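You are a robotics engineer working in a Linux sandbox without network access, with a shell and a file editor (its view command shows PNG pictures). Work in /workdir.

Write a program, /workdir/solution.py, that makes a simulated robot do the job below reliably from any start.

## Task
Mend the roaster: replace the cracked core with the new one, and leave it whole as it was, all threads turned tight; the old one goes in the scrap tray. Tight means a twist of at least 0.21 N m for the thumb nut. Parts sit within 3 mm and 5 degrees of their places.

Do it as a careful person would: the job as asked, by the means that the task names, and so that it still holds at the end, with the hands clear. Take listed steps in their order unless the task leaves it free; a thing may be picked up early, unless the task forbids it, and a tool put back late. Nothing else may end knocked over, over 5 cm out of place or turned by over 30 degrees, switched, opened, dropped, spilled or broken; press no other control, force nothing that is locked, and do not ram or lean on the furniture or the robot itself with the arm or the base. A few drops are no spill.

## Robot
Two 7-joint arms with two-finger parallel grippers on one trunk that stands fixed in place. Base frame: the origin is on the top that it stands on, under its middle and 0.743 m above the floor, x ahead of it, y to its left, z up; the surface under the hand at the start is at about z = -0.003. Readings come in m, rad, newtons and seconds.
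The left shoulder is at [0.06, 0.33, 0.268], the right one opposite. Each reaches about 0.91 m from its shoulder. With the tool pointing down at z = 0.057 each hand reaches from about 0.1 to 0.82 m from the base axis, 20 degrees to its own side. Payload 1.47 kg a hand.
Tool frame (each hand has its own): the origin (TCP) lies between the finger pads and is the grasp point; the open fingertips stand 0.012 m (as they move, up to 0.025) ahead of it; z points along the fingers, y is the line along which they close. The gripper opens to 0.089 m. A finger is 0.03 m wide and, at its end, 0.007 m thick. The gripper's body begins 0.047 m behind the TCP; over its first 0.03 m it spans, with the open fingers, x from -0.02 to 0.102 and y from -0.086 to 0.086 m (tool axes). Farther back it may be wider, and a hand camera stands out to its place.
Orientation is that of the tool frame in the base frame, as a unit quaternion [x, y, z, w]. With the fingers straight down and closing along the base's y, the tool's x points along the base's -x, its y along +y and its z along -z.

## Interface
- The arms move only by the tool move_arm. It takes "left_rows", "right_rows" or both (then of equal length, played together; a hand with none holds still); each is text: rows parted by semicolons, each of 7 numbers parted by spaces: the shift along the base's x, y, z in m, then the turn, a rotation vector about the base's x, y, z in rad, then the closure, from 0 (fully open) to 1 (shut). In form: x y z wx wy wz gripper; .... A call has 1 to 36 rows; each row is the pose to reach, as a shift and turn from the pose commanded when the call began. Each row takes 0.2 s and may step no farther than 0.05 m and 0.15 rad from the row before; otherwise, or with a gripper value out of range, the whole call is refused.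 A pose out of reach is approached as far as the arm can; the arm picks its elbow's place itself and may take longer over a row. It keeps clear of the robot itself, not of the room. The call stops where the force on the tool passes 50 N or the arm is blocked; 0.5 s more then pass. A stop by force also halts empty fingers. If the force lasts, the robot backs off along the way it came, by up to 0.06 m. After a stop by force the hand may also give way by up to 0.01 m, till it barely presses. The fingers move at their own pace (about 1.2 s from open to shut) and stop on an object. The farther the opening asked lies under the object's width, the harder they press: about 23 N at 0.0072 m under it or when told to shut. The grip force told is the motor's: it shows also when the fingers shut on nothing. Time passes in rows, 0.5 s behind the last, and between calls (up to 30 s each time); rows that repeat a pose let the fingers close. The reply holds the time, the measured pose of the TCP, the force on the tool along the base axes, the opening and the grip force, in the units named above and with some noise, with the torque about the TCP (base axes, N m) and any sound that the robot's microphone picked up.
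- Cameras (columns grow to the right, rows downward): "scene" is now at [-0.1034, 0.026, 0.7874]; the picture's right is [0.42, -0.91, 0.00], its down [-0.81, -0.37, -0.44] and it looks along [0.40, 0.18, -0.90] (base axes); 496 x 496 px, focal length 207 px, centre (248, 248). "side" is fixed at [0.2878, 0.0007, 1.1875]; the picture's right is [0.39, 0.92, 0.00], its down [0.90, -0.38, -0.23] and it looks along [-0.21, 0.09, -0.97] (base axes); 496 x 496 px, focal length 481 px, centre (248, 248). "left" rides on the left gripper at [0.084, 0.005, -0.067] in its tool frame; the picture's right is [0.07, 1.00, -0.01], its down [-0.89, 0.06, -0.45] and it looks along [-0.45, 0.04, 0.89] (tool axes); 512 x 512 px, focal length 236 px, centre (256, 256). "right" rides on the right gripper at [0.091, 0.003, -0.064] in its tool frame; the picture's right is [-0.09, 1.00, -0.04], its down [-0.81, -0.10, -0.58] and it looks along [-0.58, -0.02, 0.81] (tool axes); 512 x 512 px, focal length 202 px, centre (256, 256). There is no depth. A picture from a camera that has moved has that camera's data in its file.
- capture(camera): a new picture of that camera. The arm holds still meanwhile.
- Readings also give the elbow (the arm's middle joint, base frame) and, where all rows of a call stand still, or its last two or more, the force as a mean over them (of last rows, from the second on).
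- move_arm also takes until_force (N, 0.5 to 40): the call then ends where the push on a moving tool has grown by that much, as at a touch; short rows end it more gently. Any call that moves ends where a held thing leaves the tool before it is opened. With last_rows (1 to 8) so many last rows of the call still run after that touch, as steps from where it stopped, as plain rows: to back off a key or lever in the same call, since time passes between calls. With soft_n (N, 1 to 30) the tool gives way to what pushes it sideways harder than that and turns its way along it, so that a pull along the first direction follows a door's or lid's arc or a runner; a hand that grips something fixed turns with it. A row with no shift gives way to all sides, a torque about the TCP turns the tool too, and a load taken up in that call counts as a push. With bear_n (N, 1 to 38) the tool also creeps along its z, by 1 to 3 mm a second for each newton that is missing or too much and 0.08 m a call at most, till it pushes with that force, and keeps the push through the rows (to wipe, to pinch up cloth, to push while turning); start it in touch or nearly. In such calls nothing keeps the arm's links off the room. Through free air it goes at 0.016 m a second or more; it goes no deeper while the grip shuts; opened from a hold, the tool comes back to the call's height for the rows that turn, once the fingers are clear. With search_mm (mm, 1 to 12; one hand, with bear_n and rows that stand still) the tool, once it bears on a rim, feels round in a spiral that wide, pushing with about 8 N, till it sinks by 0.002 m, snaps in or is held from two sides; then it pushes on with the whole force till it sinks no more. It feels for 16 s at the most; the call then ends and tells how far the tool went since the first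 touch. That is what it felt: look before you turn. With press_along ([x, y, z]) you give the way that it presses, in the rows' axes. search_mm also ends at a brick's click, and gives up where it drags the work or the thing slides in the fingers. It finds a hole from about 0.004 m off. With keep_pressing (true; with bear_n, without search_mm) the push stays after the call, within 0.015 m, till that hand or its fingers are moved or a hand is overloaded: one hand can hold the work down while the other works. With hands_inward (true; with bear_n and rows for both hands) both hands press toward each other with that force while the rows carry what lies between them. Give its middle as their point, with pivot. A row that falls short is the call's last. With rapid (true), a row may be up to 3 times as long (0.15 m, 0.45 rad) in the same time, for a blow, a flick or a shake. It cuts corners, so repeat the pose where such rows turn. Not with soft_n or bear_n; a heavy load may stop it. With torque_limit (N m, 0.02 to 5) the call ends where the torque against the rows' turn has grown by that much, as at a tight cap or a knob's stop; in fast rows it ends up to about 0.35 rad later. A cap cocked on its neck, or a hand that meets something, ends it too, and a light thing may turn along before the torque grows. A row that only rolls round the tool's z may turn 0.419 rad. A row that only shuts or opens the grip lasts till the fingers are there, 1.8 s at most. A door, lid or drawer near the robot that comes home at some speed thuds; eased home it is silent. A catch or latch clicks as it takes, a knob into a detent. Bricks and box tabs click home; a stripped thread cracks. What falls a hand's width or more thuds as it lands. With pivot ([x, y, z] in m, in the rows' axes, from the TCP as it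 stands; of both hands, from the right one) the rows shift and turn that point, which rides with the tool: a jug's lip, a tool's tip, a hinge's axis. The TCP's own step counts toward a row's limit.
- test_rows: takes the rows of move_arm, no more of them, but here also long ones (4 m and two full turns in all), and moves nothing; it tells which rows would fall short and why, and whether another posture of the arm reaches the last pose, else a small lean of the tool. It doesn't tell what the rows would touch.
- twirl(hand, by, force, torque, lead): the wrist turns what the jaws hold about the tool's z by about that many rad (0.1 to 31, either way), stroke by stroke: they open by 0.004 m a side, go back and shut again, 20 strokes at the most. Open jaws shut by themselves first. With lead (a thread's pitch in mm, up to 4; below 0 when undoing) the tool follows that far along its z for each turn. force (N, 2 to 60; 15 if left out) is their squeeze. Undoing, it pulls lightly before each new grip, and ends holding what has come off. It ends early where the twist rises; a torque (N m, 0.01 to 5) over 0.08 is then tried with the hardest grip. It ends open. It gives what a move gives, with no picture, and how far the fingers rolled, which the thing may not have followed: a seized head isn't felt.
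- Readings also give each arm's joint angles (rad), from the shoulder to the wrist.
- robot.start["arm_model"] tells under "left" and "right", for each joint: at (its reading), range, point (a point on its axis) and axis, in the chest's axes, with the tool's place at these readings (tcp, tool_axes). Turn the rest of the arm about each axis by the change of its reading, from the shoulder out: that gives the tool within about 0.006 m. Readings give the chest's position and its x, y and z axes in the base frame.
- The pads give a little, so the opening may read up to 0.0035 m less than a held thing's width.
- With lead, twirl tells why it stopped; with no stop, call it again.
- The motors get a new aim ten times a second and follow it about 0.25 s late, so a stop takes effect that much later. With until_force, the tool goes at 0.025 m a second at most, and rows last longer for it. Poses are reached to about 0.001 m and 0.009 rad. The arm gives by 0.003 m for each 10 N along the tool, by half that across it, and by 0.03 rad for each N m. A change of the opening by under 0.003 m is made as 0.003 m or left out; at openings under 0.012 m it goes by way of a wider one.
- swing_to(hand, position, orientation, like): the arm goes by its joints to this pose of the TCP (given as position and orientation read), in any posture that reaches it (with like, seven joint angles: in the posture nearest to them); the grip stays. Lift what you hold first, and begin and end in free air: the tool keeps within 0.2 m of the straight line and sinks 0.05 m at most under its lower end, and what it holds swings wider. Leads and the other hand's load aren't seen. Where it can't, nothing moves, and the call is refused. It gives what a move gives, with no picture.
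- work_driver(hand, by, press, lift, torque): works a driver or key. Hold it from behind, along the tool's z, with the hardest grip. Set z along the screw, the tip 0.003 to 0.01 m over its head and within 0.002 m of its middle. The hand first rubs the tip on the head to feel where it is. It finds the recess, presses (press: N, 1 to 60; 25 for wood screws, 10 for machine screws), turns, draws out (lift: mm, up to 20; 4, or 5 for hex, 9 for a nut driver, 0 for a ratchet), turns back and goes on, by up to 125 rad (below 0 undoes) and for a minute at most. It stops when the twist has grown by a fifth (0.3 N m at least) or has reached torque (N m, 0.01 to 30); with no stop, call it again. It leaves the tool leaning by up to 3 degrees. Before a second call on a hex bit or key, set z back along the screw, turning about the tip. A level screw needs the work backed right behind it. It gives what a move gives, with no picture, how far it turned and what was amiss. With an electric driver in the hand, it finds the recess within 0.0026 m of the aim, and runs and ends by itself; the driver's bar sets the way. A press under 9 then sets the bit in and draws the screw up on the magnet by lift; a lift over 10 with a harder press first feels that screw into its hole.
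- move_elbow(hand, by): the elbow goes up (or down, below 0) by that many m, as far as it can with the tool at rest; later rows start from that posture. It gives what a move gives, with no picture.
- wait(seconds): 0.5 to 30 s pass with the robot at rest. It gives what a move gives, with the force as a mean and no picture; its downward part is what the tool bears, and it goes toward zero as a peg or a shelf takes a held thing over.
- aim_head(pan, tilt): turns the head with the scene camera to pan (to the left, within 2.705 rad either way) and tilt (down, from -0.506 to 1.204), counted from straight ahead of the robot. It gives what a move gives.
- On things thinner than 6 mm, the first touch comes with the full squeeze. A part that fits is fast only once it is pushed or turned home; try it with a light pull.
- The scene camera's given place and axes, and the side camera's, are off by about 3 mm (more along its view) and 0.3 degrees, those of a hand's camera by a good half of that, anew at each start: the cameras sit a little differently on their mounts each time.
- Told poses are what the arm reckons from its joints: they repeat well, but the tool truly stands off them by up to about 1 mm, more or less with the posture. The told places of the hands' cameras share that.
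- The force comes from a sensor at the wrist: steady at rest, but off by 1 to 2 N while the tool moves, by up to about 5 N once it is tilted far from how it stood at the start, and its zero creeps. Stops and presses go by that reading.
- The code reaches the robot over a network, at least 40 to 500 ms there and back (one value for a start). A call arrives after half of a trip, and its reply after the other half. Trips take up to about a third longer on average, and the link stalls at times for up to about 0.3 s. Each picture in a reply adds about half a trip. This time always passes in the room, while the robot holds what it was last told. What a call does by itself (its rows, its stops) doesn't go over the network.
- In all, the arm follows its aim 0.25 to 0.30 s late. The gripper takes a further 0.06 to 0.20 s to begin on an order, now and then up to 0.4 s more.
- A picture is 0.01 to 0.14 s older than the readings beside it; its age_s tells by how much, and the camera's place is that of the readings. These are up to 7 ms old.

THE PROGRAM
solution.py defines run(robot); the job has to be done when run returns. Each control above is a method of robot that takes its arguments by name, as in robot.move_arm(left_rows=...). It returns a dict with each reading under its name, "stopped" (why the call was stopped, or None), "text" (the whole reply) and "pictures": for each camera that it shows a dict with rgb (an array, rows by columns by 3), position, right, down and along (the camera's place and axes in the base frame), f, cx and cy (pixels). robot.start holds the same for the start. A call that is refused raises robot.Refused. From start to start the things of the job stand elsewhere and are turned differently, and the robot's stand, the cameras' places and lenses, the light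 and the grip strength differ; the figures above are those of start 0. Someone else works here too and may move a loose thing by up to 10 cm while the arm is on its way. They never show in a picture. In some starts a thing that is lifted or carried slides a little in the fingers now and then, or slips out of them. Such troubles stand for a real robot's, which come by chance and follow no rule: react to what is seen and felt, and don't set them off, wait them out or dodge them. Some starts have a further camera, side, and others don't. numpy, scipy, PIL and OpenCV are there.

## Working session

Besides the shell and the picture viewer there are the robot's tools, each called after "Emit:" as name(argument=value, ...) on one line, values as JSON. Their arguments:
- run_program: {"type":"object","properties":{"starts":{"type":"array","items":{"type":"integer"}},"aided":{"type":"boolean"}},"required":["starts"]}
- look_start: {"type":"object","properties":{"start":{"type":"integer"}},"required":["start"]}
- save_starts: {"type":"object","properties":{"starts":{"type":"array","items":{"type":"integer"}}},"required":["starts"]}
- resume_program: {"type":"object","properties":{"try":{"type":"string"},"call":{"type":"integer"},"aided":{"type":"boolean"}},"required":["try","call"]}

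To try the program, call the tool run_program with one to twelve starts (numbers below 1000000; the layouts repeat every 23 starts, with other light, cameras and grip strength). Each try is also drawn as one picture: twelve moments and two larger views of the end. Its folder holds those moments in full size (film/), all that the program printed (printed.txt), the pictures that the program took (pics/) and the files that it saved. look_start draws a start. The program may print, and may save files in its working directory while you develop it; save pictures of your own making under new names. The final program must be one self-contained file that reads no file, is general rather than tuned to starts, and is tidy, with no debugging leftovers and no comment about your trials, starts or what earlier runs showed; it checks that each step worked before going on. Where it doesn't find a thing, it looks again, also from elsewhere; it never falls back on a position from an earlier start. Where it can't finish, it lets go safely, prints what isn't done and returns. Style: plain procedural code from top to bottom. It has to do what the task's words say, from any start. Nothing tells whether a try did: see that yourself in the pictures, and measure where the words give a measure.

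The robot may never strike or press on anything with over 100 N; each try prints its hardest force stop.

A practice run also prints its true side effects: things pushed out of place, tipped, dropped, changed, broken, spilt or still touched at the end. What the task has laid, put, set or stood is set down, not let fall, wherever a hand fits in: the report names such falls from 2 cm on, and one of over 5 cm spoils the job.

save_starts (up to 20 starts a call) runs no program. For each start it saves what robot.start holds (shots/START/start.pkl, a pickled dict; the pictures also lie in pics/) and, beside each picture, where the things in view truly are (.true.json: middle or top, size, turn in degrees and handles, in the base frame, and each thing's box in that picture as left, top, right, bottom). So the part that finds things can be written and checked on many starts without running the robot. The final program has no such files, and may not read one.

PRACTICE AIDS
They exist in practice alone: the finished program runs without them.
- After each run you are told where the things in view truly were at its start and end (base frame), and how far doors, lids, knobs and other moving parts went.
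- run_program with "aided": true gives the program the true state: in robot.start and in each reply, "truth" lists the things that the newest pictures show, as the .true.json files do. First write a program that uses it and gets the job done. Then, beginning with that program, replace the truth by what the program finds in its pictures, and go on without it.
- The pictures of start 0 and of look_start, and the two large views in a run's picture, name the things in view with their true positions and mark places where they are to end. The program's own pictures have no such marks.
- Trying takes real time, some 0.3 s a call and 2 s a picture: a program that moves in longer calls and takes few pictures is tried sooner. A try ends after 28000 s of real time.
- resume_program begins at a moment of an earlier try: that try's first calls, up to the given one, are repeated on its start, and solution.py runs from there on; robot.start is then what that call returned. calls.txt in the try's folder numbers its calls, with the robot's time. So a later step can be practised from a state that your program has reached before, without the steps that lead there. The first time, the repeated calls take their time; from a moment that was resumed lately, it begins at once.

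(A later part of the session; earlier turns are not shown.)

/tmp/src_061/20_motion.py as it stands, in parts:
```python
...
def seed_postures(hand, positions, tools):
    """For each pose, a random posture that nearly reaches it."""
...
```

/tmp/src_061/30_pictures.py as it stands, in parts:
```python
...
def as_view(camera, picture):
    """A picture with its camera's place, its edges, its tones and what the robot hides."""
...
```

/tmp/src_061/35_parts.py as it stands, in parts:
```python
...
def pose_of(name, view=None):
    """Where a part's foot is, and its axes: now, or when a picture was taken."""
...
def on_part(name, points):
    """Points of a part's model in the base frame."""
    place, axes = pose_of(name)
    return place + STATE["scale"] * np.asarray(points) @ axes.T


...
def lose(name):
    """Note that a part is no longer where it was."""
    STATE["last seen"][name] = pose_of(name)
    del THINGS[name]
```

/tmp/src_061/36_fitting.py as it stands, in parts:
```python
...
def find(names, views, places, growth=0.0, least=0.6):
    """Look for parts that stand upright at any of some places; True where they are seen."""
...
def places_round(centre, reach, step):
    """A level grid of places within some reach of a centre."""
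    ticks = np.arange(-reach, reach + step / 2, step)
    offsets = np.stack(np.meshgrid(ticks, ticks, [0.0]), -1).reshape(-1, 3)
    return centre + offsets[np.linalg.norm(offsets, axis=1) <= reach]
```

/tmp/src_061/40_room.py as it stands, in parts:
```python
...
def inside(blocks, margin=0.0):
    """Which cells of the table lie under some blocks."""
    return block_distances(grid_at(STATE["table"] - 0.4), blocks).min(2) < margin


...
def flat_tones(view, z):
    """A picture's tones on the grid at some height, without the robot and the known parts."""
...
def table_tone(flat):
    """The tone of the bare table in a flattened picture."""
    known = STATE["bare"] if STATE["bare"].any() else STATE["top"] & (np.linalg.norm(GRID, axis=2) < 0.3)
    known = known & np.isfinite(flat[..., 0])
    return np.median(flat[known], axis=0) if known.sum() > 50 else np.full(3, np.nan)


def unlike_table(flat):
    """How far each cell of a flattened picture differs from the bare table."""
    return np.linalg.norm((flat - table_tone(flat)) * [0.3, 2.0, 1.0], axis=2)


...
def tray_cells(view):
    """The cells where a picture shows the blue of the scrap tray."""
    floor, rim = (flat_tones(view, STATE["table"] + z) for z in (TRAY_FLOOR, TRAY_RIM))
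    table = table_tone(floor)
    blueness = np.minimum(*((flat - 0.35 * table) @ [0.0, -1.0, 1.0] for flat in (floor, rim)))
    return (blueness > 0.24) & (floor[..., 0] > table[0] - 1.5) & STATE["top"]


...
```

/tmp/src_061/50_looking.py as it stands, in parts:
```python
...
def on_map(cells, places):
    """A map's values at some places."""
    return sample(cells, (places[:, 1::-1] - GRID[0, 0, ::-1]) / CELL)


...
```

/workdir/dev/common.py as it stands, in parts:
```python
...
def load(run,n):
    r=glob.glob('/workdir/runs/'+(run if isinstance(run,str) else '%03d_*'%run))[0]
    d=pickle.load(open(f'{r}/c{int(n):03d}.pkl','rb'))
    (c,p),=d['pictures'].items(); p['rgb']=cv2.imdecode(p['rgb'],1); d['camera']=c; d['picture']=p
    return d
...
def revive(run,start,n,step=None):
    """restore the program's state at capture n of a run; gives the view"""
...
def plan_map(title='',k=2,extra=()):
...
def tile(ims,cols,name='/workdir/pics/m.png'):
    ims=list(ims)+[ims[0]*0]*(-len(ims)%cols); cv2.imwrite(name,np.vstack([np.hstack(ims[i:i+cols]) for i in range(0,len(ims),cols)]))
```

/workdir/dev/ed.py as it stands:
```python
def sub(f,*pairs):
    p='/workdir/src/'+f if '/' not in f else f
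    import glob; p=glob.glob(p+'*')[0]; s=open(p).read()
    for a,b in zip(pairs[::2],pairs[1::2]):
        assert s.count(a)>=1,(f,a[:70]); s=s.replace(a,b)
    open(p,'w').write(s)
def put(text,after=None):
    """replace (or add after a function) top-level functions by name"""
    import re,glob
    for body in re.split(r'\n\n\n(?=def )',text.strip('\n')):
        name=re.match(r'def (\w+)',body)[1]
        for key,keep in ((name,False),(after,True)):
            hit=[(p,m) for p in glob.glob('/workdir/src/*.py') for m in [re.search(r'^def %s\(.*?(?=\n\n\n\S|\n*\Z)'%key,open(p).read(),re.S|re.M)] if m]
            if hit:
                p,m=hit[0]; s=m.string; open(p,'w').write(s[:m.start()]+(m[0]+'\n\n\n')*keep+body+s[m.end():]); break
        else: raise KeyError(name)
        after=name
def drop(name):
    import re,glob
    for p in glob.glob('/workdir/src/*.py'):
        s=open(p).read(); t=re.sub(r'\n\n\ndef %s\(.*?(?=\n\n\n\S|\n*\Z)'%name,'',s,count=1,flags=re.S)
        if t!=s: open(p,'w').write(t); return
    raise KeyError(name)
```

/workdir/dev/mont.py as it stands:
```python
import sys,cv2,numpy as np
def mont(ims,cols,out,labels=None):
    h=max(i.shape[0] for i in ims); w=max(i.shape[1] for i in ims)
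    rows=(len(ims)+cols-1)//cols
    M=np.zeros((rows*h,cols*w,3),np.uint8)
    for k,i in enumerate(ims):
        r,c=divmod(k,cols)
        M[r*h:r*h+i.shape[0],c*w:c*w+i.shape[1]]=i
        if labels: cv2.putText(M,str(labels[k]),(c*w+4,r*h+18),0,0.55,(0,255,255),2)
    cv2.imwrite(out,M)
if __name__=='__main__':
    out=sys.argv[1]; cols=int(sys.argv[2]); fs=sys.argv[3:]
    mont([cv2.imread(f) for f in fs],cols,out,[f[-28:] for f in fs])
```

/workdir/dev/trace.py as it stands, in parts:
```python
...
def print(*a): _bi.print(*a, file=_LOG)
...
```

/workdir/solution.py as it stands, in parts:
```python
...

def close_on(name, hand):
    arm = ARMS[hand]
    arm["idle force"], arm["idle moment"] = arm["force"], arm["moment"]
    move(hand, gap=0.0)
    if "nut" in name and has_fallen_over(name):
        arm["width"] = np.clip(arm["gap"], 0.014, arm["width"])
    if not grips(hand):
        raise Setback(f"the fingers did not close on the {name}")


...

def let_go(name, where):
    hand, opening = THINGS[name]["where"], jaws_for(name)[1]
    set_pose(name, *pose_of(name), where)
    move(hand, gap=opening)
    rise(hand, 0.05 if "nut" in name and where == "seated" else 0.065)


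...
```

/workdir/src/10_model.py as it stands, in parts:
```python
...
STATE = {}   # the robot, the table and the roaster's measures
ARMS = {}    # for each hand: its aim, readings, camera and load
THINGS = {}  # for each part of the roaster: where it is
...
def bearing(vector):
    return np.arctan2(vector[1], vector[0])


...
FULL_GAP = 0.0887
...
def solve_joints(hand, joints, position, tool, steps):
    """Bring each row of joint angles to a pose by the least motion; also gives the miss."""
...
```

```bash
cd /workdir && python3 - <<'E'
exec(open('dev/ed.py').read())
sub('60','''def close_on(name, hand):
''','''def close_on(name, hand):
    """Shut the fingers on a part, and check by their opening that they have it."""
''','''def let_go(name, where):
''','''def let_go(name, where):
    """Open the fingers round a part that is borne by something, and lift them off it."""
''')
E
cat src/*.py > solution.py && python3 -m py_compile solution.py && python3 dev/lint.py | head -5; rm -rf /tmp/src_063; cp -r src /tmp/src_063; wc -l solution.py; grep -n "open(\|pickle\|truth\|import " solution.py; grep -n "print(" solution.py; awk 'length>110' solution.py | wc -l; md5sum solution.py
```

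```text
unused top ['run']
no doc []
['back', 'bare', 'clutter', 'dice', 'last seen', 'mapped', 'plan', 'robot', 'scale', 'seen', 'table', 'threads', 'tight', 'top', 'tray', 'tray confirmed']
2529 solution.py
9:from itertools import product, takewhile
11:import cv2
12:import numpy as np
13:from scipy import ndimage
14:from scipy.spatial.distance import cdist
15:from scipy.spatial.transform import Rotation
2196:            print(f"While drawing back, {setback}.")
2459:            print(f"Setback: {setback}.")
2529:    print("Not done: " + "; ".join(undone) + "." if undone else "Done: the roaster is mended.")
0
f7f875c017a4e133cdaa56e56f00ec68  solution.py
```

Emit:
run_program(starts=[145,146,147,148,149,150,151,152,153,154,156,157])

```text
start 145: the program ran to its end; ended at 890 s after 609 calls; force stops 0; side effects: none; picture: runs/064_start145/film.png
truly, at the start (base frame, m): roaster base middle [0.19, -0.113, 0.092], turned -72.0 degrees; new core middle [0.054, 0.166, 0.06], turned -109.0 degrees; roaster jacket middle [0.196, -0.111, 0.114], turned -72.0 degrees; clamp yoke middle [0.196, -0.111, 0.173], turned -72.0 degrees; roaster lid middle [0.196, -0.111, 0.213], turned -72.0 degrees; thumb nut middle [0.172, -0.035, 0.188], turned -72.0 degrees; thumb nut middle [0.22, -0.187, 0.188], turned -72.0 degrees; scrap tray top [0.184, -0.518, -0.003], turned -71.0 degrees; leaflet middle [0.482, -0.132, 0.125], turned -91.0 degrees
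truly, at the end (base frame, m): roaster base middle [0.19, -0.113, 0.092], turned -72.0 degrees; new core middle [0.196, -0.111, 0.093], turned -180.0 degrees; roaster jacket middle [0.196, -0.111, 0.114], turned -50.0 degrees; clamp yoke middle [0.196, -0.11, 0.173], turned -73.0 degrees; roaster lid middle [0.194, -0.11, 0.213], turned -73.0 degrees; thumb nut middle [0.172, -0.035, 0.188], turned 90.0 degrees; thumb nut middle [0.22, -0.188, 0.188], turned 116.0 degrees; cracked core middle [0.185, -0.517, 0.065], turned -106.0 degrees; scrap tray top [0.184, -0.518, -0.003], turned -71.0 degrees; scrap tray middle [0.184, -0.518, 0.009], turned -71.0 degrees; leaflet middle [0.482, -0.132, 0.125], turned -91.0 degrees
Done: the roaster is mended.

start 146: the program ran to its end; ended at 1115 s after 834 calls; force stops 0; side effects: none; picture: runs/064_start146/film.png
truly, at the start (base frame, m): roaster base middle [0.173, 0.16, 0.082], turned -99.0 degrees; new core middle [0.273, 0.468, 0.054], turned -72.0 degrees; roaster jacket middle [0.179, 0.159, 0.101], turned -99.0 degrees; clamp yoke middle [0.179, 0.159, 0.155], turned -99.0 degrees; roaster lid middle [0.179, 0.159, 0.191], turned -99.0 degrees; thumb nut middle [0.19, 0.23, 0.168], turned -99.0 degrees; thumb nut middle [0.168, 0.089, 0.168], turned -99.0 degrees; scrap tray top [0.134, -0.18, -0.003], turned -117.0 degrees; leaflet middle [0.39, 0.016, 0.126], turned -100.0 degrees; wire basket middle [0.611, 0.508, 0.057], turned -86.0 degrees
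truly, at the end (base frame, m): roaster base middle [0.172, 0.162, 0.082], turned -100.0 degrees; new core middle [0.178, 0.161, 0.083], turned 121.0 degrees; roaster jacket middle [0.178, 0.162, 0.101], turned -101.0 degrees; clamp yoke middle [0.178, 0.161, 0.155], turned -100.0 degrees; roaster lid middle [0.179, 0.161, 0.191], turned 171.0 degrees; thumb nut middle [0.19, 0.231, 0.168], turned -110.0 degrees; thumb nut middle [0.166, 0.09, 0.168], turned -10.0 degrees; cracked core middle [0.135, -0.181, 0.058], turned 11.0 degrees; scrap tray top [0.134, -0.18, -0.003], turned -117.0 degrees; scrap tray middle [0.134, -0.18, 0.009], turned -117.0 degrees; leaflet middle [0.39, 0.016, 0.126], turned -100.0 degrees; wire basket middle [0.611, 0.508, 0.057], turned -86.0 degrees
Setback: the right arm was stopped in row 4 (right hand): the held thing left the tool; the commanded pose is now the measured one.
Not done: put the cracked core in its place.

start 147: the program ran to its end; ended at 1213 s after 726 calls; force stops 0; side effects: none; picture: runs/064_start147/film.png
truly, at the start (base frame, m): roaster base middle [0.15, -0.15, 0.087], turned -73.0 degrees; new core middle [0.042, 0.188, 0.058], turned -93.0 degrees; roaster jacket middle [0.156, -0.148, 0.107], turned -73.0 degrees; clamp yoke middle [0.156, -0.148, 0.162], turned -73.0 degrees; roaster lid middle [0.156, -0.148, 0.198], turned -73.0 degrees; thumb nut middle [0.134, -0.078, 0.175], turned -73.0 degrees; thumb nut middle [0.178, -0.218, 0.175], turned -73.0 degrees; scrap tray top [0.235, -0.477, 0.0], turned -96.0 degrees; leaflet middle [0.443, -0.205, 0.13], turned -89.0 degrees; scrap tray middle [0.235, -0.477, 0.012], turned -96.0 degrees
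truly, at the end (base frame, m): roaster base middle [0.15, -0.151, 0.087], turned -72.0 degrees; new core middle [0.155, -0.148, 0.087], turned 121.0 degrees; roaster jacket middle [0.156, -0.148, 0.107], turned 18.0 degrees; clamp yoke middle [0.156, -0.148, 0.162], turned -72.0 degrees; roaster lid middle [0.157, -0.148, 0.198], turned -73.0 degrees; thumb nut middle [0.133, -0.079, 0.175], turned -84.0 degrees; thumb nut middle [0.178, -0.218, 0.175], turned -103.0 degrees; cracked core middle [0.235, -0.475, 0.062], turned -77.0 degrees; scrap tray top [0.235, -0.477, 0.0], turned -96.0 degrees; scrap tray middle [0.235, -0.477, 0.012], turned -96.0 degrees; leaflet middle [0.443, -0.205, 0.13], turned -89.0 degrees
Done: the roaster is mended.

start 148: the program ran to its end; ended at 895 s after 628 calls; force stops 0; side effects: none; picture: runs/064_start148/film.png
truly, at the start (base frame, m): roaster base middle [0.224, 0.136, 0.093], turned -75.0 degrees; new core middle [0.177, 0.573, 0.063], turned -95.0 degrees; roaster jacket middle [0.23, 0.138, 0.113], turned -75.0 degrees; clamp yoke middle [0.23, 0.138, 0.169], turned -75.0 degrees; roaster lid middle [0.23, 0.138, 0.207], turned -75.0 degrees; thumb nut middle [0.211, 0.211, 0.183], turned -75.0 degrees; thumb nut middle [0.249, 0.065, 0.183], turned -75.0 degrees; scrap tray top [0.174, -0.168, 0.003], turned -109.0 degrees; leaflet middle [0.502, 0.209, 0.122], turned -104.0 degrees
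truly, at the end (base frame, m): roaster base middle [0.224, 0.136, 0.093], turned -75.0 degrees; new core middle [0.229, 0.138, 0.093], turned -176.0 degrees; roaster jacket middle [0.23, 0.139, 0.113], turned -79.0 degrees; clamp yoke middle [0.229, 0.138, 0.169], turned -75.0 degrees; roaster lid middle [0.23, 0.138, 0.207], turned -120.0 degrees; thumb nut middle [0.21, 0.211, 0.183], turned 89.0 degrees; thumb nut middle [0.249, 0.065, 0.183], turned 109.0 degrees; cracked core middle [0.174, -0.17, 0.067], turned -105.0 degrees; scrap tray top [0.174, -0.168, 0.003], turned -109.0 degrees; scrap tray middle [0.174, -0.168, 0.015], turned -109.0 degrees
Done: the roaster is mended.

start 149: the program ran to its end; ended at 1234 s after 725 calls; force stops 0; side effects: none; picture: runs/064_start149/film.png
truly, at the start (base frame, m): roaster base middle [0.168, -0.117, 0.087], turned -81.0 degrees; new core middle [0.02, 0.17, 0.056], turned -105.0 degrees; roaster jacket middle [0.174, -0.116, 0.108], turned -81.0 degrees; clamp yoke middle [0.174, -0.116, 0.165], turned -81.0 degrees; roaster lid middle [0.174, -0.116, 0.203], turned -81.0 degrees; thumb nut middle [0.162, -0.04, 0.179], turned -81.0 degrees; thumb nut middle [0.186, -0.192, 0.179], turned -81.0 degrees; scrap tray top [0.083, -0.517, -0.005], turned -91.0 degrees; leaflet middle [0.451, -0.188, 0.131], turned -102.0 degrees; wire basket middle [0.485, 0.259, 0.054], turned -118.0 degrees
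truly, at the end (base frame, m): roaster base middle [0.168, -0.118, 0.087], turned -81.0 degrees; new core middle [0.174, -0.117, 0.087], turned -96.0 degrees; roaster jacket middle [0.173, -0.118, 0.108], turned -13.0 degrees; clamp yoke middle [0.174, -0.118, 0.165], turned -81.0 degrees; roaster lid middle [0.173, -0.118, 0.203], turned -14.0 degrees; thumb nut middle [0.162, -0.041, 0.179], turned -77.0 degrees; thumb nut middle [0.186, -0.193, 0.179], turned 106.0 degrees; cracked core middle [0.083, -0.516, 0.06], turned -157.0 degrees; scrap tray top [0.083, -0.517, -0.005], turned -91.0 degrees; scrap tray middle [0.083, -0.517, 0.006], turned -91.0 degrees; wire basket middle [0.485, 0.259, 0.054], turned -118.0 degrees; leaflet middle [0.451, -0.188, 0.131], turned -102.0 degrees
Done: the roaster is mended.

start 150: the program ran to its end; ended at 761 s after 530 calls; force stops 0; side effects: none; picture: runs/064_start150/film.png
truly, at the start (base frame, m): roaster base middle [0.201, -0.105, 0.093], turned -60.0 degrees; new core middle [0.092, 0.145, 0.061], turned -135.0 degrees; roaster jacket middle [0.206, -0.102, 0.114], turned -60.0 degrees; clamp yoke middle [0.206, -0.102, 0.174], turned -60.0 degrees; roaster lid middle [0.206, -0.102, 0.214], turned -60.0 degrees; thumb nut middle [0.167, -0.033, 0.188], turned -60.0 degrees; thumb nut middle [0.246, -0.171, 0.188], turned -60.0 degrees; scrap tray top [0.14, -0.494, -0.002], turned -91.0 degrees; leaflet middle [0.484, -0.097, 0.131], turned -85.0 degrees
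truly, at the end (base frame, m): roaster base middle [0.201, -0.105, 0.093], turned -60.0 degrees; new core middle [0.207, -0.102, 0.093], turned -179.0 degrees; roaster jacket middle [0.206, -0.103, 0.114], turned -82.0 degrees; clamp yoke middle [0.207, -0.103, 0.174], turned -60.0 degrees; roaster lid middle [0.205, -0.103, 0.214], turned 142.0 degrees; thumb nut middle [0.167, -0.033, 0.188], turned -174.0 degrees; thumb nut middle [0.246, -0.172, 0.188], turned -170.0 degrees; cracked core middle [0.143, -0.494, 0.065], turned -7.0 degrees; scrap tray top [0.14, -0.494, -0.002], turned -91.0 degrees; scrap tray middle [0.14, -0.494, 0.009], turned -91.0 degrees
Done: the roaster is mended.

start 151: the program ran to its end; ended at 1143 s after 784 calls; force stops 0; side effects: none; picture: runs/064_start151/film.png
truly, at the start (base frame, m): roaster base middle [0.172, -0.162, 0.091], turned -107.0 degrees; new core middle [0.004, 0.176, 0.06], turned -44.0 degrees; roaster jacket middle [0.178, -0.164, 0.112], turned -107.0 degrees; clamp yoke middle [0.178, -0.164, 0.17], turned -107.0 degrees; roaster lid middle [0.178, -0.164, 0.209], turned -107.0 degrees; thumb nut middle [0.2, -0.09, 0.184], turned -107.0 degrees; thumb nut middle [0.156, -0.238, 0.184], turned -107.0 degrees; scrap tray top [0.126, -0.533, -0.001], turned -89.0 degrees; leaflet middle [0.444, -0.108, 0.123], turned -101.0 degrees
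truly, at the end (base frame, m): roaster base middle [0.172, -0.162, 0.091], turned -106.0 degrees; new core middle [0.179, -0.164, 0.092], turned -21.0 degrees; roaster jacket middle [0.18, -0.164, 0.112], turned -34.0 degrees; clamp yoke middle [0.179, -0.164, 0.17], turned -106.0 degrees; roaster lid middle [0.18, -0.163, 0.209], turned -61.0 degrees; thumb nut middle [0.2, -0.09, 0.184], turned -27.0 degrees; thumb nut middle [0.156, -0.238, 0.184], turned 149.0 degrees; cracked core middle [0.131, -0.53, 0.064], turned -45.0 degrees; scrap tray top [0.126, -0.533, -0.001], turned -89.0 degrees; scrap tray middle [0.126, -0.533, 0.009], turned -89.0 degrees
Done: the roaster is mended.

start 152: the program ran to its end; ended at 996 s after 640 calls; force stops 0; side effects: none; picture: runs/064_start152/film.png
truly, at the start (base frame, m): roaster base middle [0.227, -0.127, 0.093], turned -65.0 degrees; new core middle [0.114, 0.192, 0.062], turned -125.0 degrees; roaster jacket middle [0.232, -0.125, 0.113], turned -65.0 degrees; clamp yoke middle [0.232, -0.125, 0.17], turned -65.0 degrees; roaster lid middle [0.232, -0.125, 0.208], turned -65.0 degrees; thumb nut middle [0.2, -0.056, 0.184], turned -65.0 degrees; thumb nut middle [0.265, -0.193, 0.184], turned -65.0 degrees; scrap tray top [0.18, -0.532, 0.002], turned -72.0 degrees; leaflet middle [0.483, -0.16, 0.13], turned -95.0 degrees; scrap tray middle [0.18, -0.532, 0.012], turned -72.0 degrees
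truly, at the end (base frame, m): roaster base middle [0.227, -0.127, 0.093], turned -65.0 degrees; new core middle [0.232, -0.124, 0.093], turned 150.0 degrees; roaster jacket middle [0.233, -0.124, 0.113], turned -87.0 degrees; clamp yoke middle [0.233, -0.125, 0.17], turned -65.0 degrees; roaster lid middle [0.233, -0.123, 0.208], turned -132.0 degrees; thumb nut middle [0.2, -0.056, 0.184], turned -152.0 degrees; thumb nut middle [0.265, -0.193, 0.184], turned 165.0 degrees; cracked core middle [0.181, -0.533, 0.066], turned -112.0 degrees; scrap tray top [0.18, -0.532, 0.002], turned -72.0 degrees; scrap tray middle [0.18, -0.532, 0.013], turned -72.0 degrees; leaflet middle [0.483, -0.16, 0.13], turned -95.0 degrees
Setback: the right arm was stopped in row 7 (right hand): the held thing left the tool; the commanded pose is now the measured one.
Done: the roaster is mended.

start 153: the program ran to its end; ended at 1059 s after 788 calls; force stops 0; side effects: none; picture: runs/064_start153/film.png
truly, at the start (base frame, m): roaster base middle [0.147, -0.131, 0.081], turned -83.0 degrees; new core middle [0.142, 0.175, 0.053], turned -111.0 degrees; roaster jacket middle [0.153, -0.13, 0.1], turned -83.0 degrees; clamp yoke middle [0.153, -0.13, 0.153], turned -83.0 degrees; roaster lid middle [0.153, -0.13, 0.188], turned -83.0 degrees; thumb nut middle [0.145, -0.06, 0.166], turned -83.0 degrees; thumb nut middle [0.161, -0.2, 0.166], turned -83.0 degrees; scrap tray top [0.147, -0.546, -0.002], turned -76.0 degrees; leaflet middle [0.399, -0.298, 0.132], turned -88.0 degrees; wire basket middle [0.42, 0.232, 0.05], turned -117.0 degrees
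truly, at the end (base frame, m): roaster base middle [0.147, -0.131, 0.081], turned -84.0 degrees; new core middle [0.153, -0.13, 0.081], turned 143.0 degrees; roaster jacket middle [0.154, -0.129, 0.1], turned -83.0 degrees; clamp yoke middle [0.153, -0.13, 0.153], turned -84.0 degrees; roaster lid middle [0.154, -0.128, 0.188], turned 120.0 degrees; thumb nut middle [0.145, -0.06, 0.166], turned 141.0 degrees; thumb nut middle [0.161, -0.2, 0.166], turned -19.0 degrees; cracked core middle [0.148, -0.546, 0.057], turned -128.0 degrees; scrap tray top [0.147, -0.546, -0.002], turned -76.0 degrees; scrap tray middle [0.147, -0.546, 0.009], turned -76.0 degrees; leaflet middle [0.399, -0.298, 0.132], turned -88.0 degrees; wire basket middle [0.42, 0.232, 0.05], turned -117.0 degrees
Done: the roaster is mended.

start 154: the program ran to its end; ended at 1110 s after 684 calls; force stops 0; side effects: none; picture: runs/064_start154/film.png
truly, at the start (base frame, m): roaster base middle [0.245, 0.204, 0.09], turned -135.0 degrees; new core middle [0.275, 0.465, 0.059], turned -72.0 degrees; roaster jacket middle [0.249, 0.2, 0.111], turned -135.0 degrees; clamp yoke middle [0.249, 0.2, 0.169], turned -135.0 degrees; roaster lid middle [0.249, 0.2, 0.207], turned -135.0 degrees; thumb nut middle [0.304, 0.255, 0.183], turned -135.0 degrees; thumb nut middle [0.195, 0.145, 0.183], turned -135.0 degrees; scrap tray top [0.173, -0.162, -0.002], turned -90.0 degrees
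truly, at the end (base frame, m): roaster base middle [0.245, 0.204, 0.09], turned -135.0 degrees; new core middle [0.25, 0.2, 0.09], turned -161.0 degrees; roaster jacket middle [0.25, 0.201, 0.111], turned -135.0 degrees; clamp yoke middle [0.249, 0.2, 0.169], turned -135.0 degrees; roaster lid middle [0.251, 0.201, 0.207], turned -178.0 degrees; thumb nut middle [0.304, 0.255, 0.183], turned -106.0 degrees; thumb nut middle [0.195, 0.145, 0.183], turned 170.0 degrees; cracked core middle [0.173, -0.162, 0.063], turned 174.0 degrees; scrap tray top [0.173, -0.162, -0.002], turned -90.0 degrees; scrap tray middle [0.173, -0.162, 0.01], turned -90.0 degrees
Done: the roaster is mended.

start 156: the program ran to its end; ended at 1014 s after 677 calls; force stops 0; side effects: none; picture: runs/064_start156/film.png
truly, at the start (base frame, m): roaster base middle [0.161, -0.084, 0.079], turned -93.0 degrees; new core middle [0.003, 0.145, 0.051], turned -42.0 degrees; roaster jacket middle [0.167, -0.084, 0.098], turned -93.0 degrees; clamp yoke middle [0.167, -0.084, 0.152], turned -93.0 degrees; roaster lid middle [0.167, -0.084, 0.187], turned -93.0 degrees; thumb nut middle [0.171, -0.013, 0.164], turned -93.0 degrees; thumb nut middle [0.163, -0.155, 0.164], turned -93.0 degrees; scrap tray top [0.158, -0.485, -0.005], turned -89.0 degrees; leaflet middle [0.488, -0.264, 0.117], turned -98.0 degrees
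truly, at the end (base frame, m): roaster base middle [0.161, -0.083, 0.079], turned -94.0 degrees; new core middle [0.167, -0.084, 0.08], turned -67.0 degrees; roaster jacket middle [0.167, -0.084, 0.098], turned 19.0 degrees; clamp yoke middle [0.167, -0.083, 0.152], turned -94.0 degrees; roaster lid middle [0.166, -0.084, 0.187], turned 150.0 degrees; thumb nut middle [0.172, -0.013, 0.164], turned -141.0 degrees; thumb nut middle [0.163, -0.155, 0.164], turned -122.0 degrees; cracked core middle [0.156, -0.483, 0.055], turned 24.0 degrees; scrap tray top [0.158, -0.485, -0.005], turned -89.0 degrees; scrap tray middle [0.158, -0.485, 0.005], turned -89.0 degrees; wire basket middle [0.444, 0.278, 0.055], turned -62.0 degrees
Setback: the yoke has left the right hand.
Done: the roaster is mended.

start 157: the program ran to its end; ended at 517 s after 257 calls; force stops 0; side effects: none; picture: runs/064_start157/film.png
truly, at the start (base frame, m): roaster base middle [0.185, -0.119, 0.081], turned -107.0 degrees; new core middle [0.039, 0.171, 0.053], turned -131.0 degrees; roaster jacket middle [0.19, -0.121, 0.1], turned -107.0 degrees; clamp yoke middle [0.19, -0.121, 0.153], turned -107.0 degrees; roaster lid middle [0.19, -0.121, 0.188], turned -107.0 degrees; thumb nut middle [0.21, -0.053, 0.166], turned -107.0 degrees; thumb nut middle [0.17, -0.188, 0.166], turned -107.0 degrees; scrap tray top [0.156, -0.528, -0.002], turned -75.0 degrees; leaflet middle [0.467, -0.215, 0.129], turned -78.0 degrees; wire basket middle [0.477, 0.273, 0.053], turned -88.0 degrees
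truly, at the end (base frame, m): 
Setback: the left arm was stopped (left hand): the held thing left the tool; the commanded pose is now the measured one.
Setback: no hand can get at the yoke.
Setback: no hand can get at the yoke.
Setback: no hand can get at the yoke.
Setback: no hand can get at the yoke.
Setback: no hand can get at the yoke.
Setback: no hand can get at the yoke.
Setback: no hand can get at the yoke.
Not done: take the yoke off; take the jacket off; put the cracked core in the scrap tray; fit the new core; fit the jacket; fit the yoke; fit the first nut; fit the second nut; run the second nut home; tighten the first nut; tighten the second nut; tighten the first nut; fit the lid.
```

View /workdir/runs/064_start157/film.png

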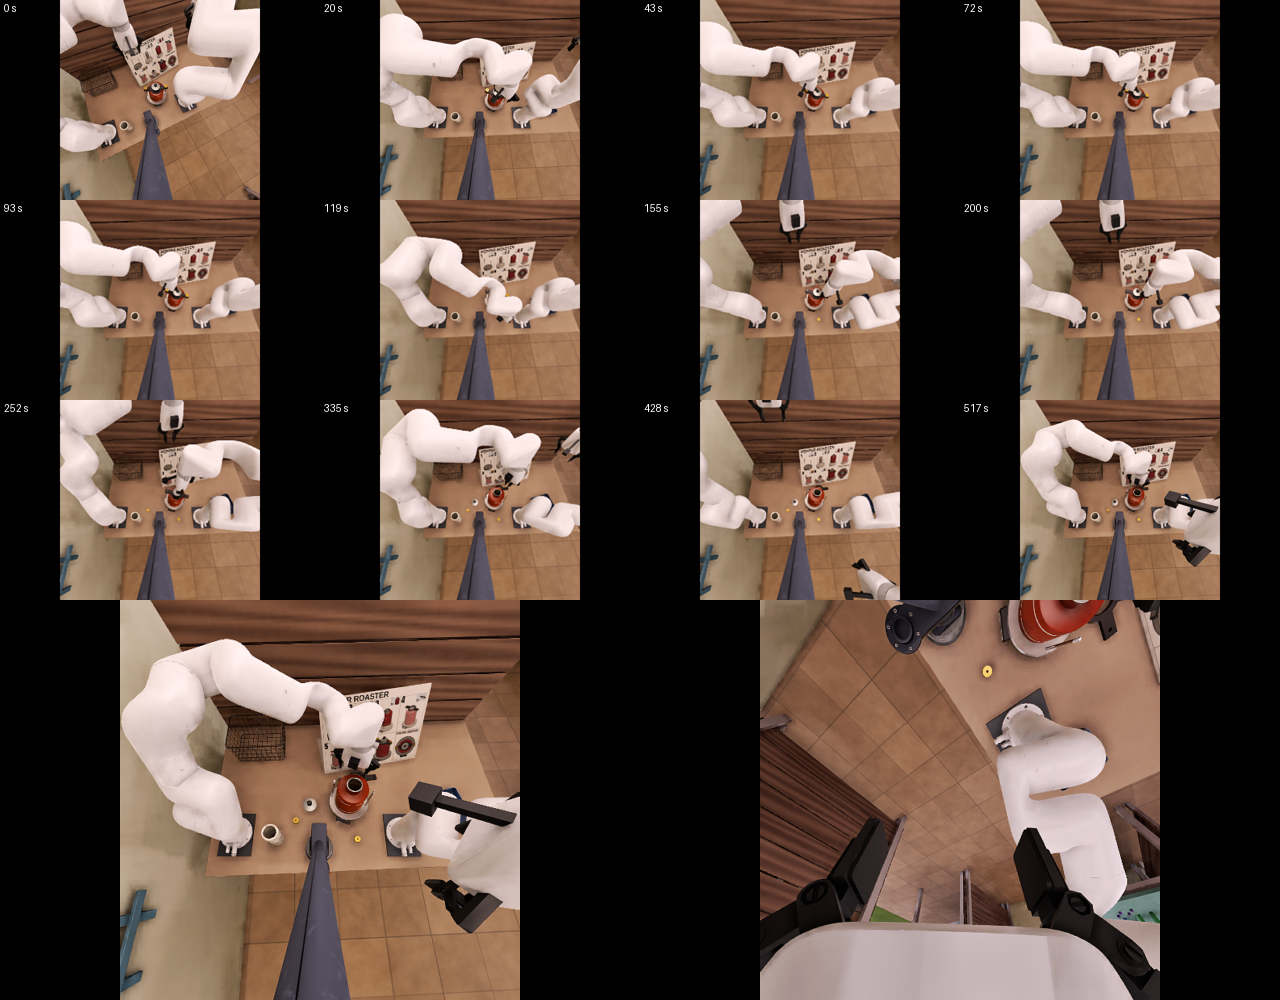

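```bash
cd /workdir && ls runs/064_start157/pics | grep png | tail -32 | tr '\n' ' '; echo; ls runs/064_start146/pics | grep png | tail -4 | tr '\n' ' '; echo; sed -n 135,185p runs/064_start157/calls.txt | cut -c1-150
```

```text
178_right.png 186_right.png 192_left.png 194_left.png 207_right.png 209_right.png 212_right.png 214_right.png 220_left.png 222_left.png 224_left.png 226_left.png 232_right.png 234_right.png 240_left.png 242_left.png 248_right.png 250_right.png 255_left.png 257_left.png 262_right.png 264_right.png 269_left.png 271_left.png 276_right.png 278_right.png 282_left.png 284_left.png 290_right.png 292_right.png 296_left.png 298_left.png 
884_right.png 886_right.png 888_right.png 890_right.png 
135 247.0 s move_arm
136 249.1 s swing_to
137 249.4 s capture
138 250.6 s move_arm
139 250.8 s capture
140 252.3 s move_arm
141 254.3 s move_arm
142 255.8 s move_arm
143 257.4 s move_arm
144 258.6 s move_arm
145 260.7 s swing_to
146 262.2 s swing_to
147 262.5 s capture
148 264.1 s move_arm
149 268.5 s move_arm
150 270.4 s move_arm
151 271.8 s move_arm
152 273.2 s move_arm
153 274.8 s move_arm
154 275.1 s capture
155 277.6 s move_arm
156 280.6 s swing_to
157 282.4 s swing_to
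158 285.3 s swing_to
159 285.6 s capture
160 286.8 s move_arm
161 287.1 s capture
162 288.5 s move_arm
163 290.6 s move_arm
164 292.2 s move_arm
165 294.9 s move_arm
166 296.1 s move_arm
167 298.2 s swing_to
168 300.4 s move_arm
169 302.9 s swing_to
170 305.3 s swing_to
171 307.2 s swing_to
172 308.9 s move_arm
173 309.1 s capture
174 310.9 s move_arm
175 311.2 s capture
176 316.5 s swing_to
177 316.9 s capture
178 318.3 s move_arm
179 318.6 s capture
180 328.6 s swing_to
181 331.1 s swing_to
182 334.9 s swing_to
183 337.1 s move_arm
184 337.4 s capture
185 339.0 s move_arm
```

```bash
cd /workdir && python3 - <<'E'
import cv2,numpy as np
f=['064_start157/pics/%s.png'%n for n in ('207_right','212_right','220_left','224_left')]+['064_start146/pics/%s.png'%n for n in ('888_right','890_right')]
I=[cv2.imread('runs/'+p) for p in f]
cv2.imwrite('pics/m.png',np.vstack([np.hstack(I[:3]),np.hstack(I[3:])]))
E
cat runs/064_start146/pics/888_right.json | tr -d ' \n' | cut -c1-600
```

```text
{"position":[0.102,-0.2367,0.3503],"right":[-0.8905,-0.455,0.0078],"down":[-0.4007,0.7922,0.4603],"along":[-0.2156,0.4066,-0.8877],"f":238.6,"cx":256.0,"cy":256.0,"age_s":0.042}
```

View /workdir/pics/m.png

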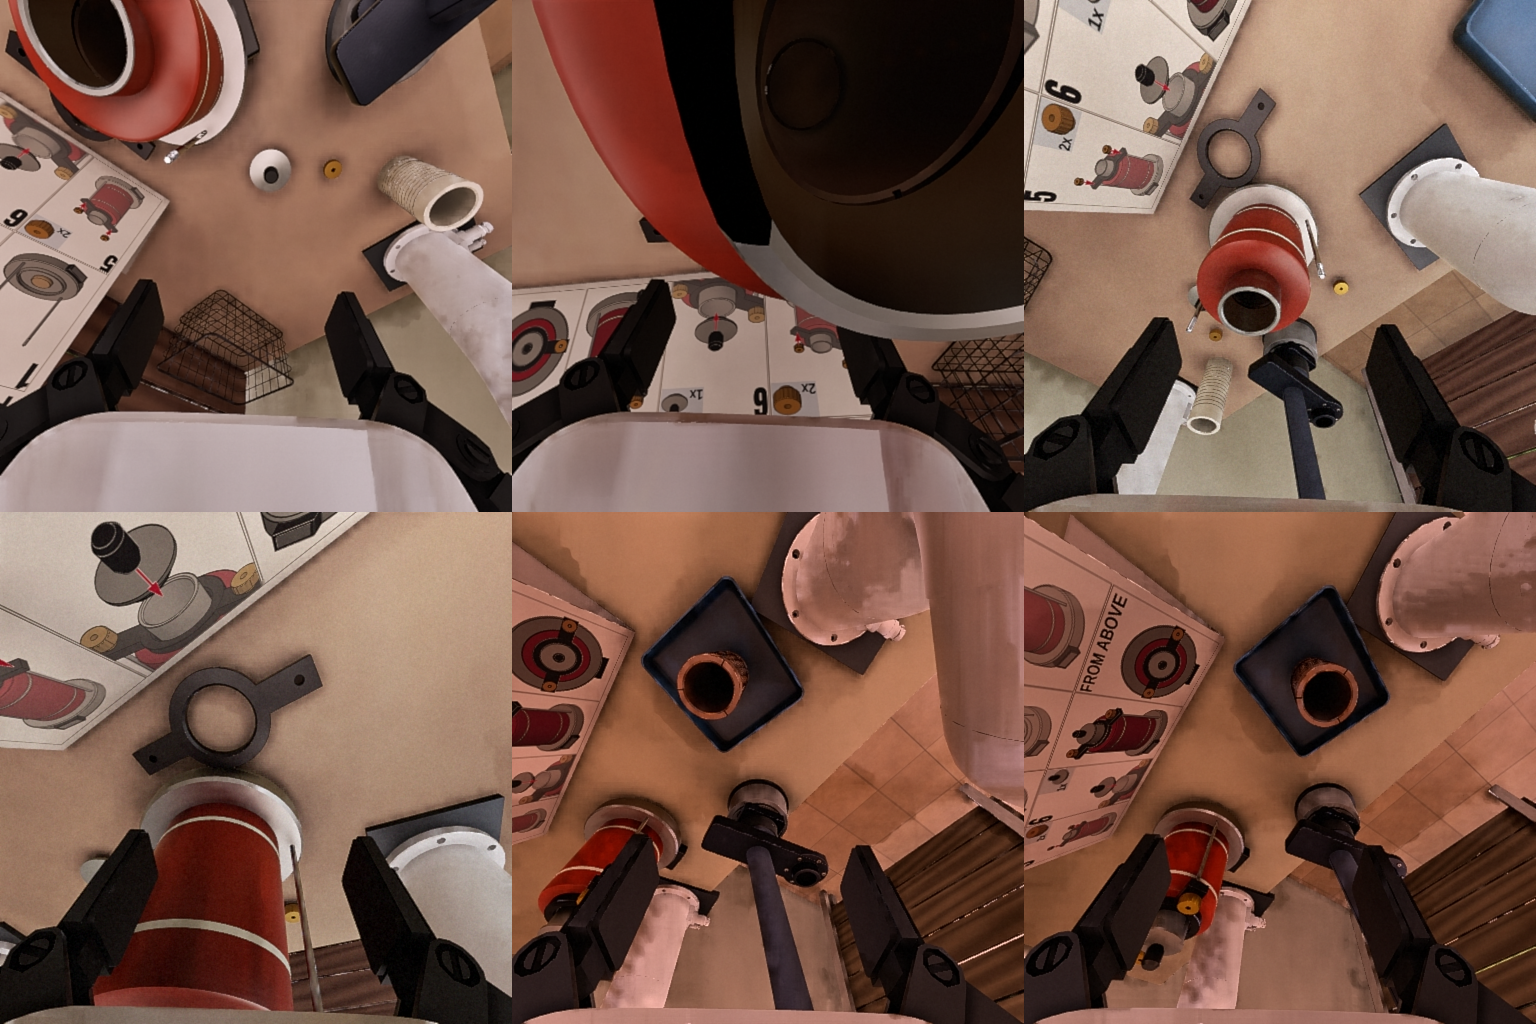

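```bash
cd /workdir && cp solution.py /tmp/clean_064.py && dev/build.sh 4 && cat src/30_pictures.py | sed -n 1,44p; sed -n 66,117p src/30_pictures.py
```

```text
# ---------------------------------------------------------------- pictures

def project(view, points):
    """Pixels of points; those behind the camera fall far outside the picture."""
    local = (points - view["position"]) @ view["axes"]
    pixels = view["centre"] + view["f"] * local[..., :2] / np.maximum(local[..., 2:], 1e-4)
    return np.where(local[..., 2:] > 1e-4, np.clip(pixels, -9999, 9999), -9999)


def rays(view, pixels):
    flat = (np.asarray(pixels, float) - view["centre"]) / view["f"]
    return np.concatenate([flat, np.ones_like(flat[..., :1])], -1) @ view["axes"].T


def sample(image, pixels, outside=0.0):
    """The image's values at pixels, interpolated."""
    pixels = pixels.astype(np.float32)
    spread = pixels.reshape(-1, pixels.shape[-2], 2)
    values = cv2.remap(image.astype(np.float32, copy=False), spread, None, cv2.INTER_LINEAR,
                       borderValue=(outside,) * 4)
    return values.reshape(pixels.shape[:-1] + image.shape[2:])


def tones(rgb):
    """Log brightness, redness and blueness; the last two barely change with the light."""
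    red, green, blue = cv2.split(np.log(rgb + 8))
    return np.dstack([(red + green + blue) / 3, red - green, blue - (red + green) / 2])


def finger_blocks(gap):
    """Blocks round the fingers and the gripper's body, in tool axes."""
    tip, blocks = tip_reach(gap), [block([0, 0], -0.05, 0.02, 0.045, 0.07, foot=-0.15)]
    for way in (1, -1):
        for top, inner, width in ((0.0, 0.0, 0.0075), (0.012, 0.0, 0.011), (0.03, 0.0, 0.018),
                                  (0.042, 0.002, 0.036), (0.056, 0.002, 0.055)):
            blocks.append(block([0, way * (gap / 2 + inner + width / 2)], tip - top, 0,
                                0.03 + 0.08 * top, width, foot=-0.07))
    return blocks


def covered(view, hits):
    """A mask of the pixels whose rays hit something, by a test on unit rays."""
    tangents = np.sqrt(distances[seen] ** 2 - radii[seen] ** 2)
    return ((ray @ offsets[seen].T > tangents) & (tangents < length)).any(-1)


def behind_robot(view, points):
    toward = points - view["position"]
    length = np.linalg.norm(toward, axis=1, keepdims=True)
    return meets_balls(view["position"], toward / length, view["balls"], length)


def tones_round(view, places, offsets):
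    """The tones at some offsets from each place, unless the robot hides them."""
    seen = sample(view["all tones"], project(view, places[:, None] + offsets), np.nan)
    seen[behind_robot(view, places + offsets.mean(0))] = np.nan
    return seen


def meets_fingers(view, ray):
    """Which rays from a hand's camera meet its own fingers."""
    eye, ray = (view["position"] - view["tcp"]) @ view["tool"], (ray @ view["tool"])[..., None, :]
    x, y, _, half_length, half_width, radius, foot, top = np.array(view["fingers"]).T
    half = np.c_[half_length + radius, half_width + radius, (top - foot) / 2] / np.abs(ray)
    middle = (np.c_[x, y, (top + foot) / 2] - eye) / ray
    return (np.maximum((middle - half).max(-1), 0) < (middle + half).min(-1)).any(-1)


def as_view(camera, picture):
    """A picture with its camera's place, its edges, its tones and what the robot hides."""
    smooth = cv2.GaussianBlur(picture["rgb"].astype(np.float32), (0, 0), 0.7)
    dx, dy = (cv2.Sobel(smooth, -1, *order, scale=0.15) for order in ((1, 0), (0, 1)))
    power = (dx * dx + dy * dy).sum(2, keepdims=True)
    grain = max(2.2 * np.sqrt(np.percentile(power, 35)), 2.5)
    field = np.dstack([(dx * dx - dy * dy).sum(2), 2 * (dx * dy).sum(2)]) / (power + 9 * grain ** 2)
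    view = {"camera": camera, "position": np.array(picture["position"]), "f": picture["f"],
            "axes": np.transpose([picture[key] for key in ("right", "down", "along")]),
            "centre": np.array([picture["cx"], picture["cy"]]) - 0.5, "smooth": smooth, "grain": grain,
            "field": cv2.GaussianBlur(field.astype(np.float32), (0, 0), 1.2), "balls": robot_balls(camera),
            "all tones": tones(smooth), "arms": {hand: dict(arm) for hand, arm in ARMS.items()}}
    if camera in ARMS:
        arm = ARMS[camera]
        view.update(tcp=arm["position"], tool=arm["tool"], fingers=finger_blocks(arm["gap"]),
                    position=view["position"] + arm["tool"] @ arm["mount"])
        if arm["gap"] > FULL_GAP - 0.0004 and len(arm["mounts"]) < 5:
            calibrate(view)
        view["all tones"][covered(view, lambda ray: meets_fingers(view, ray))] = np.nan
    robot = covered(view, lambda ray: meets_balls(view["position"], ray, view["balls"]))
    view["tones"] = np.where(robot[..., None], np.nan, view["all tones"])
    return view


def look(camera):
    return as_view(camera, call("capture", camera=camera)["pictures"][camera])
```

Emit:
run_program(starts=[157,146], aided=true)

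```text
start 157: the program ran to its end; ended at 328 s after 179 calls; force stops 0; side effects: none; picture: runs/065_start157/film.png
truly, at the start (base frame, m): roaster base middle [0.185, -0.119, 0.081], turned -107.0 degrees; new core middle [0.039, 0.171, 0.053], turned -131.0 degrees; roaster jacket middle [0.19, -0.121, 0.1], turned -107.0 degrees; clamp yoke middle [0.19, -0.121, 0.153], turned -107.0 degrees; roaster lid middle [0.19, -0.121, 0.188], turned -107.0 degrees; thumb nut middle [0.21, -0.053, 0.166], turned -107.0 degrees; thumb nut middle [0.17, -0.188, 0.166], turned -107.0 degrees; scrap tray top [0.156, -0.528, -0.002], turned -75.0 degrees; leaflet middle [0.467, -0.215, 0.129], turned -78.0 degrees; wire basket middle [0.477, 0.273, 0.053], turned -88.0 degrees
truly, at the end (base frame, m): roaster base middle [0.185, -0.119, 0.081], turned -107.0 degrees; new core middle [0.039, 0.171, 0.053], turned -131.0 degrees; roaster jacket middle [0.19, -0.121, 0.1], turned -107.0 degrees; clamp yoke middle [0.259, 0.286, -0.001], turned 91.0 degrees; roaster lid middle [0.124, 0.116, 0.011], turned 121.0 degrees; thumb nut middle [0.035, -0.15, 0.001], turned 58.0 degrees; thumb nut middle [0.15, 0.035, 0.001], turned 120.0 degrees; cracked core middle [0.19, -0.121, 0.082], turned -107.0 degrees; scrap tray top [0.156, -0.528, -0.002], turned -75.0 degrees; wire basket middle [0.477, 0.273, 0.053], turned -88.0 degrees

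start 146: the program ran to its end; ended at 376 s after 261 calls; force stops 0; side effects: none; picture: runs/065_start146/film.png
truly, at the start (base frame, m): roaster base middle [0.173, 0.16, 0.082], turned -99.0 degrees; new core middle [0.273, 0.468, 0.054], turned -72.0 degrees; roaster jacket middle [0.179, 0.159, 0.101], turned -99.0 degrees; clamp yoke middle [0.179, 0.159, 0.155], turned -99.0 degrees; roaster lid middle [0.179, 0.159, 0.191], turned -99.0 degrees; thumb nut middle [0.19, 0.23, 0.168], turned -99.0 degrees; thumb nut middle [0.168, 0.089, 0.168], turned -99.0 degrees; scrap tray top [0.134, -0.18, -0.003], turned -117.0 degrees; leaflet middle [0.39, 0.016, 0.126], turned -100.0 degrees; wire basket middle [0.611, 0.508, 0.057], turned -86.0 degrees
truly, at the end (base frame, m): roaster base middle [0.173, 0.16, 0.082], turned -99.0 degrees; new core middle [0.273, 0.468, 0.054], turned -72.0 degrees; roaster jacket middle [0.179, 0.159, 0.101], turned -99.0 degrees; clamp yoke middle [0.31, -0.329, -0.001], turned -45.0 degrees; roaster lid middle [0.474, -0.351, 0.011], turned 58.0 degrees; thumb nut middle [0.19, -0.026, 0.001], turned 118.0 degrees; thumb nut middle [0.02, 0.126, 0.001], turned -4.0 degrees; cracked core middle [0.179, 0.159, 0.083], turned -99.0 degrees; scrap tray top [0.134, -0.18, -0.003], turned -117.0 degrees; scrap tray middle [0.134, -0.18, 0.009], turned -117.0 degrees; leaflet middle [0.39, 0.016, 0.126], turned -100.0 degrees
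```

```bash
cd /workdir && nproc && cat >> dev/common.py <<'E'
def picview(run,start,name,gap=FULL_GAP):
    """a view from a saved picture of a clean run"""
    b='/workdir/runs/%03d_start%d/pics/%s'%(run,start,name); p=json.load(open(b+'.json')); p['rgb']=cv2.imread(b+'.png')[...,::-1]; h=name.split('_')[1]
    p0=json.load(open(sorted(glob.glob('/workdir/runs/%03d_start%d/pics/*_%s.json'%(run,start,h)))[0]))
    A=lambda p:np.array([p[k] for k in('right','down','along')]).T
    tool=Rotation.from_matrix(A(p)@A(p0).T@np.diag([-1.,1,-1])).as_matrix(); a=ARMS[h]
    a.update(tool=tool,position=p['position']-tool@a['eye'],gap=gap); a['mounts']=a['mounts']+[np.zeros(3)]*5
    q,m=solve_joints(h,seed_postures(h,np.tile(a['position'],(20,1)),np.tile(tool,(20,1,1))),a['position'],tool,20); a['joints']=q[m.argmin()]
    return as_view(h,p)
E
cat > /tmp/a.py <<'E'
exec(open('/workdir/dev/common.py').read())
revive(65,157,0,step=3)
v=picview(64,157,'224_left'); lose('yoke')
print(find(['yoke'],[v],places_round(np.array([.3,-.18,STATE['table']]),.1,.003)),pose_of('yoke')[0],np.degrees(bearing(pose_of('yoke')[1][:,0])))
pickle.dump(THINGS['yoke'],open('/tmp/yoke157.pkl','wb'))
print('clutter at yoke',on_map(STATE['clutter'],on_part('yoke',[[0,0,0],[.061,0,0],[-.061,0,0]])))
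m=plan_map('157'); cv2.imwrite('/workdir/pics/m.png',m)
revive(65,146,0,step=4); 
for n in ('888_right','890_right'):
    v=picview(64,146,n); THINGS.pop('cracked core',None)
    print(find(['cracked core'],[v],places_round(STATE['tray'],.12,.003)),pose_of('cracked core')[0])
    rc=inside(THINGS['cracked core']['blocks'],0.02); flat=flat_tones(v,STATE['table']); t=table_tone(flat)
    print('blue',tray_cells(v)[rc].mean(),'table',t,'floor',np.nanmedian(flat[rc],0),'blueness',np.nanpercentile(((flat-.35*t)@[0,-1,1])[rc],[10,50,90]),'unlike',np.nanpercentile(unlike_table(flat)[rc],[1,10,50]))
E
python3 /tmp/a.py
```

```text
2
True [ 0.3038 -0.1693 -0.0067] 97.1239478684347
clutter at yoke [0.0215 0.0259 0.0354]
True [ 0.1346 -0.1808 -0.0002]
blue 0.0 table [ 4.6731  0.4316 -0.5404] floor [ 3.6051  0.2674 -0.1007] blueness [-0.1731 -0.0273  0.1399] unlike [0.5198 0.5477 0.6233]
True [ 0.1353 -0.1799 -0.0004]
blue 0.013651877133105802 table [ 4.6245  0.4359 -0.5409] floor [ 3.6     0.2332 -0.0516] blueness [-0.087   0.0595  0.2357] unlike [0.5072 0.5605 0.7108]
```

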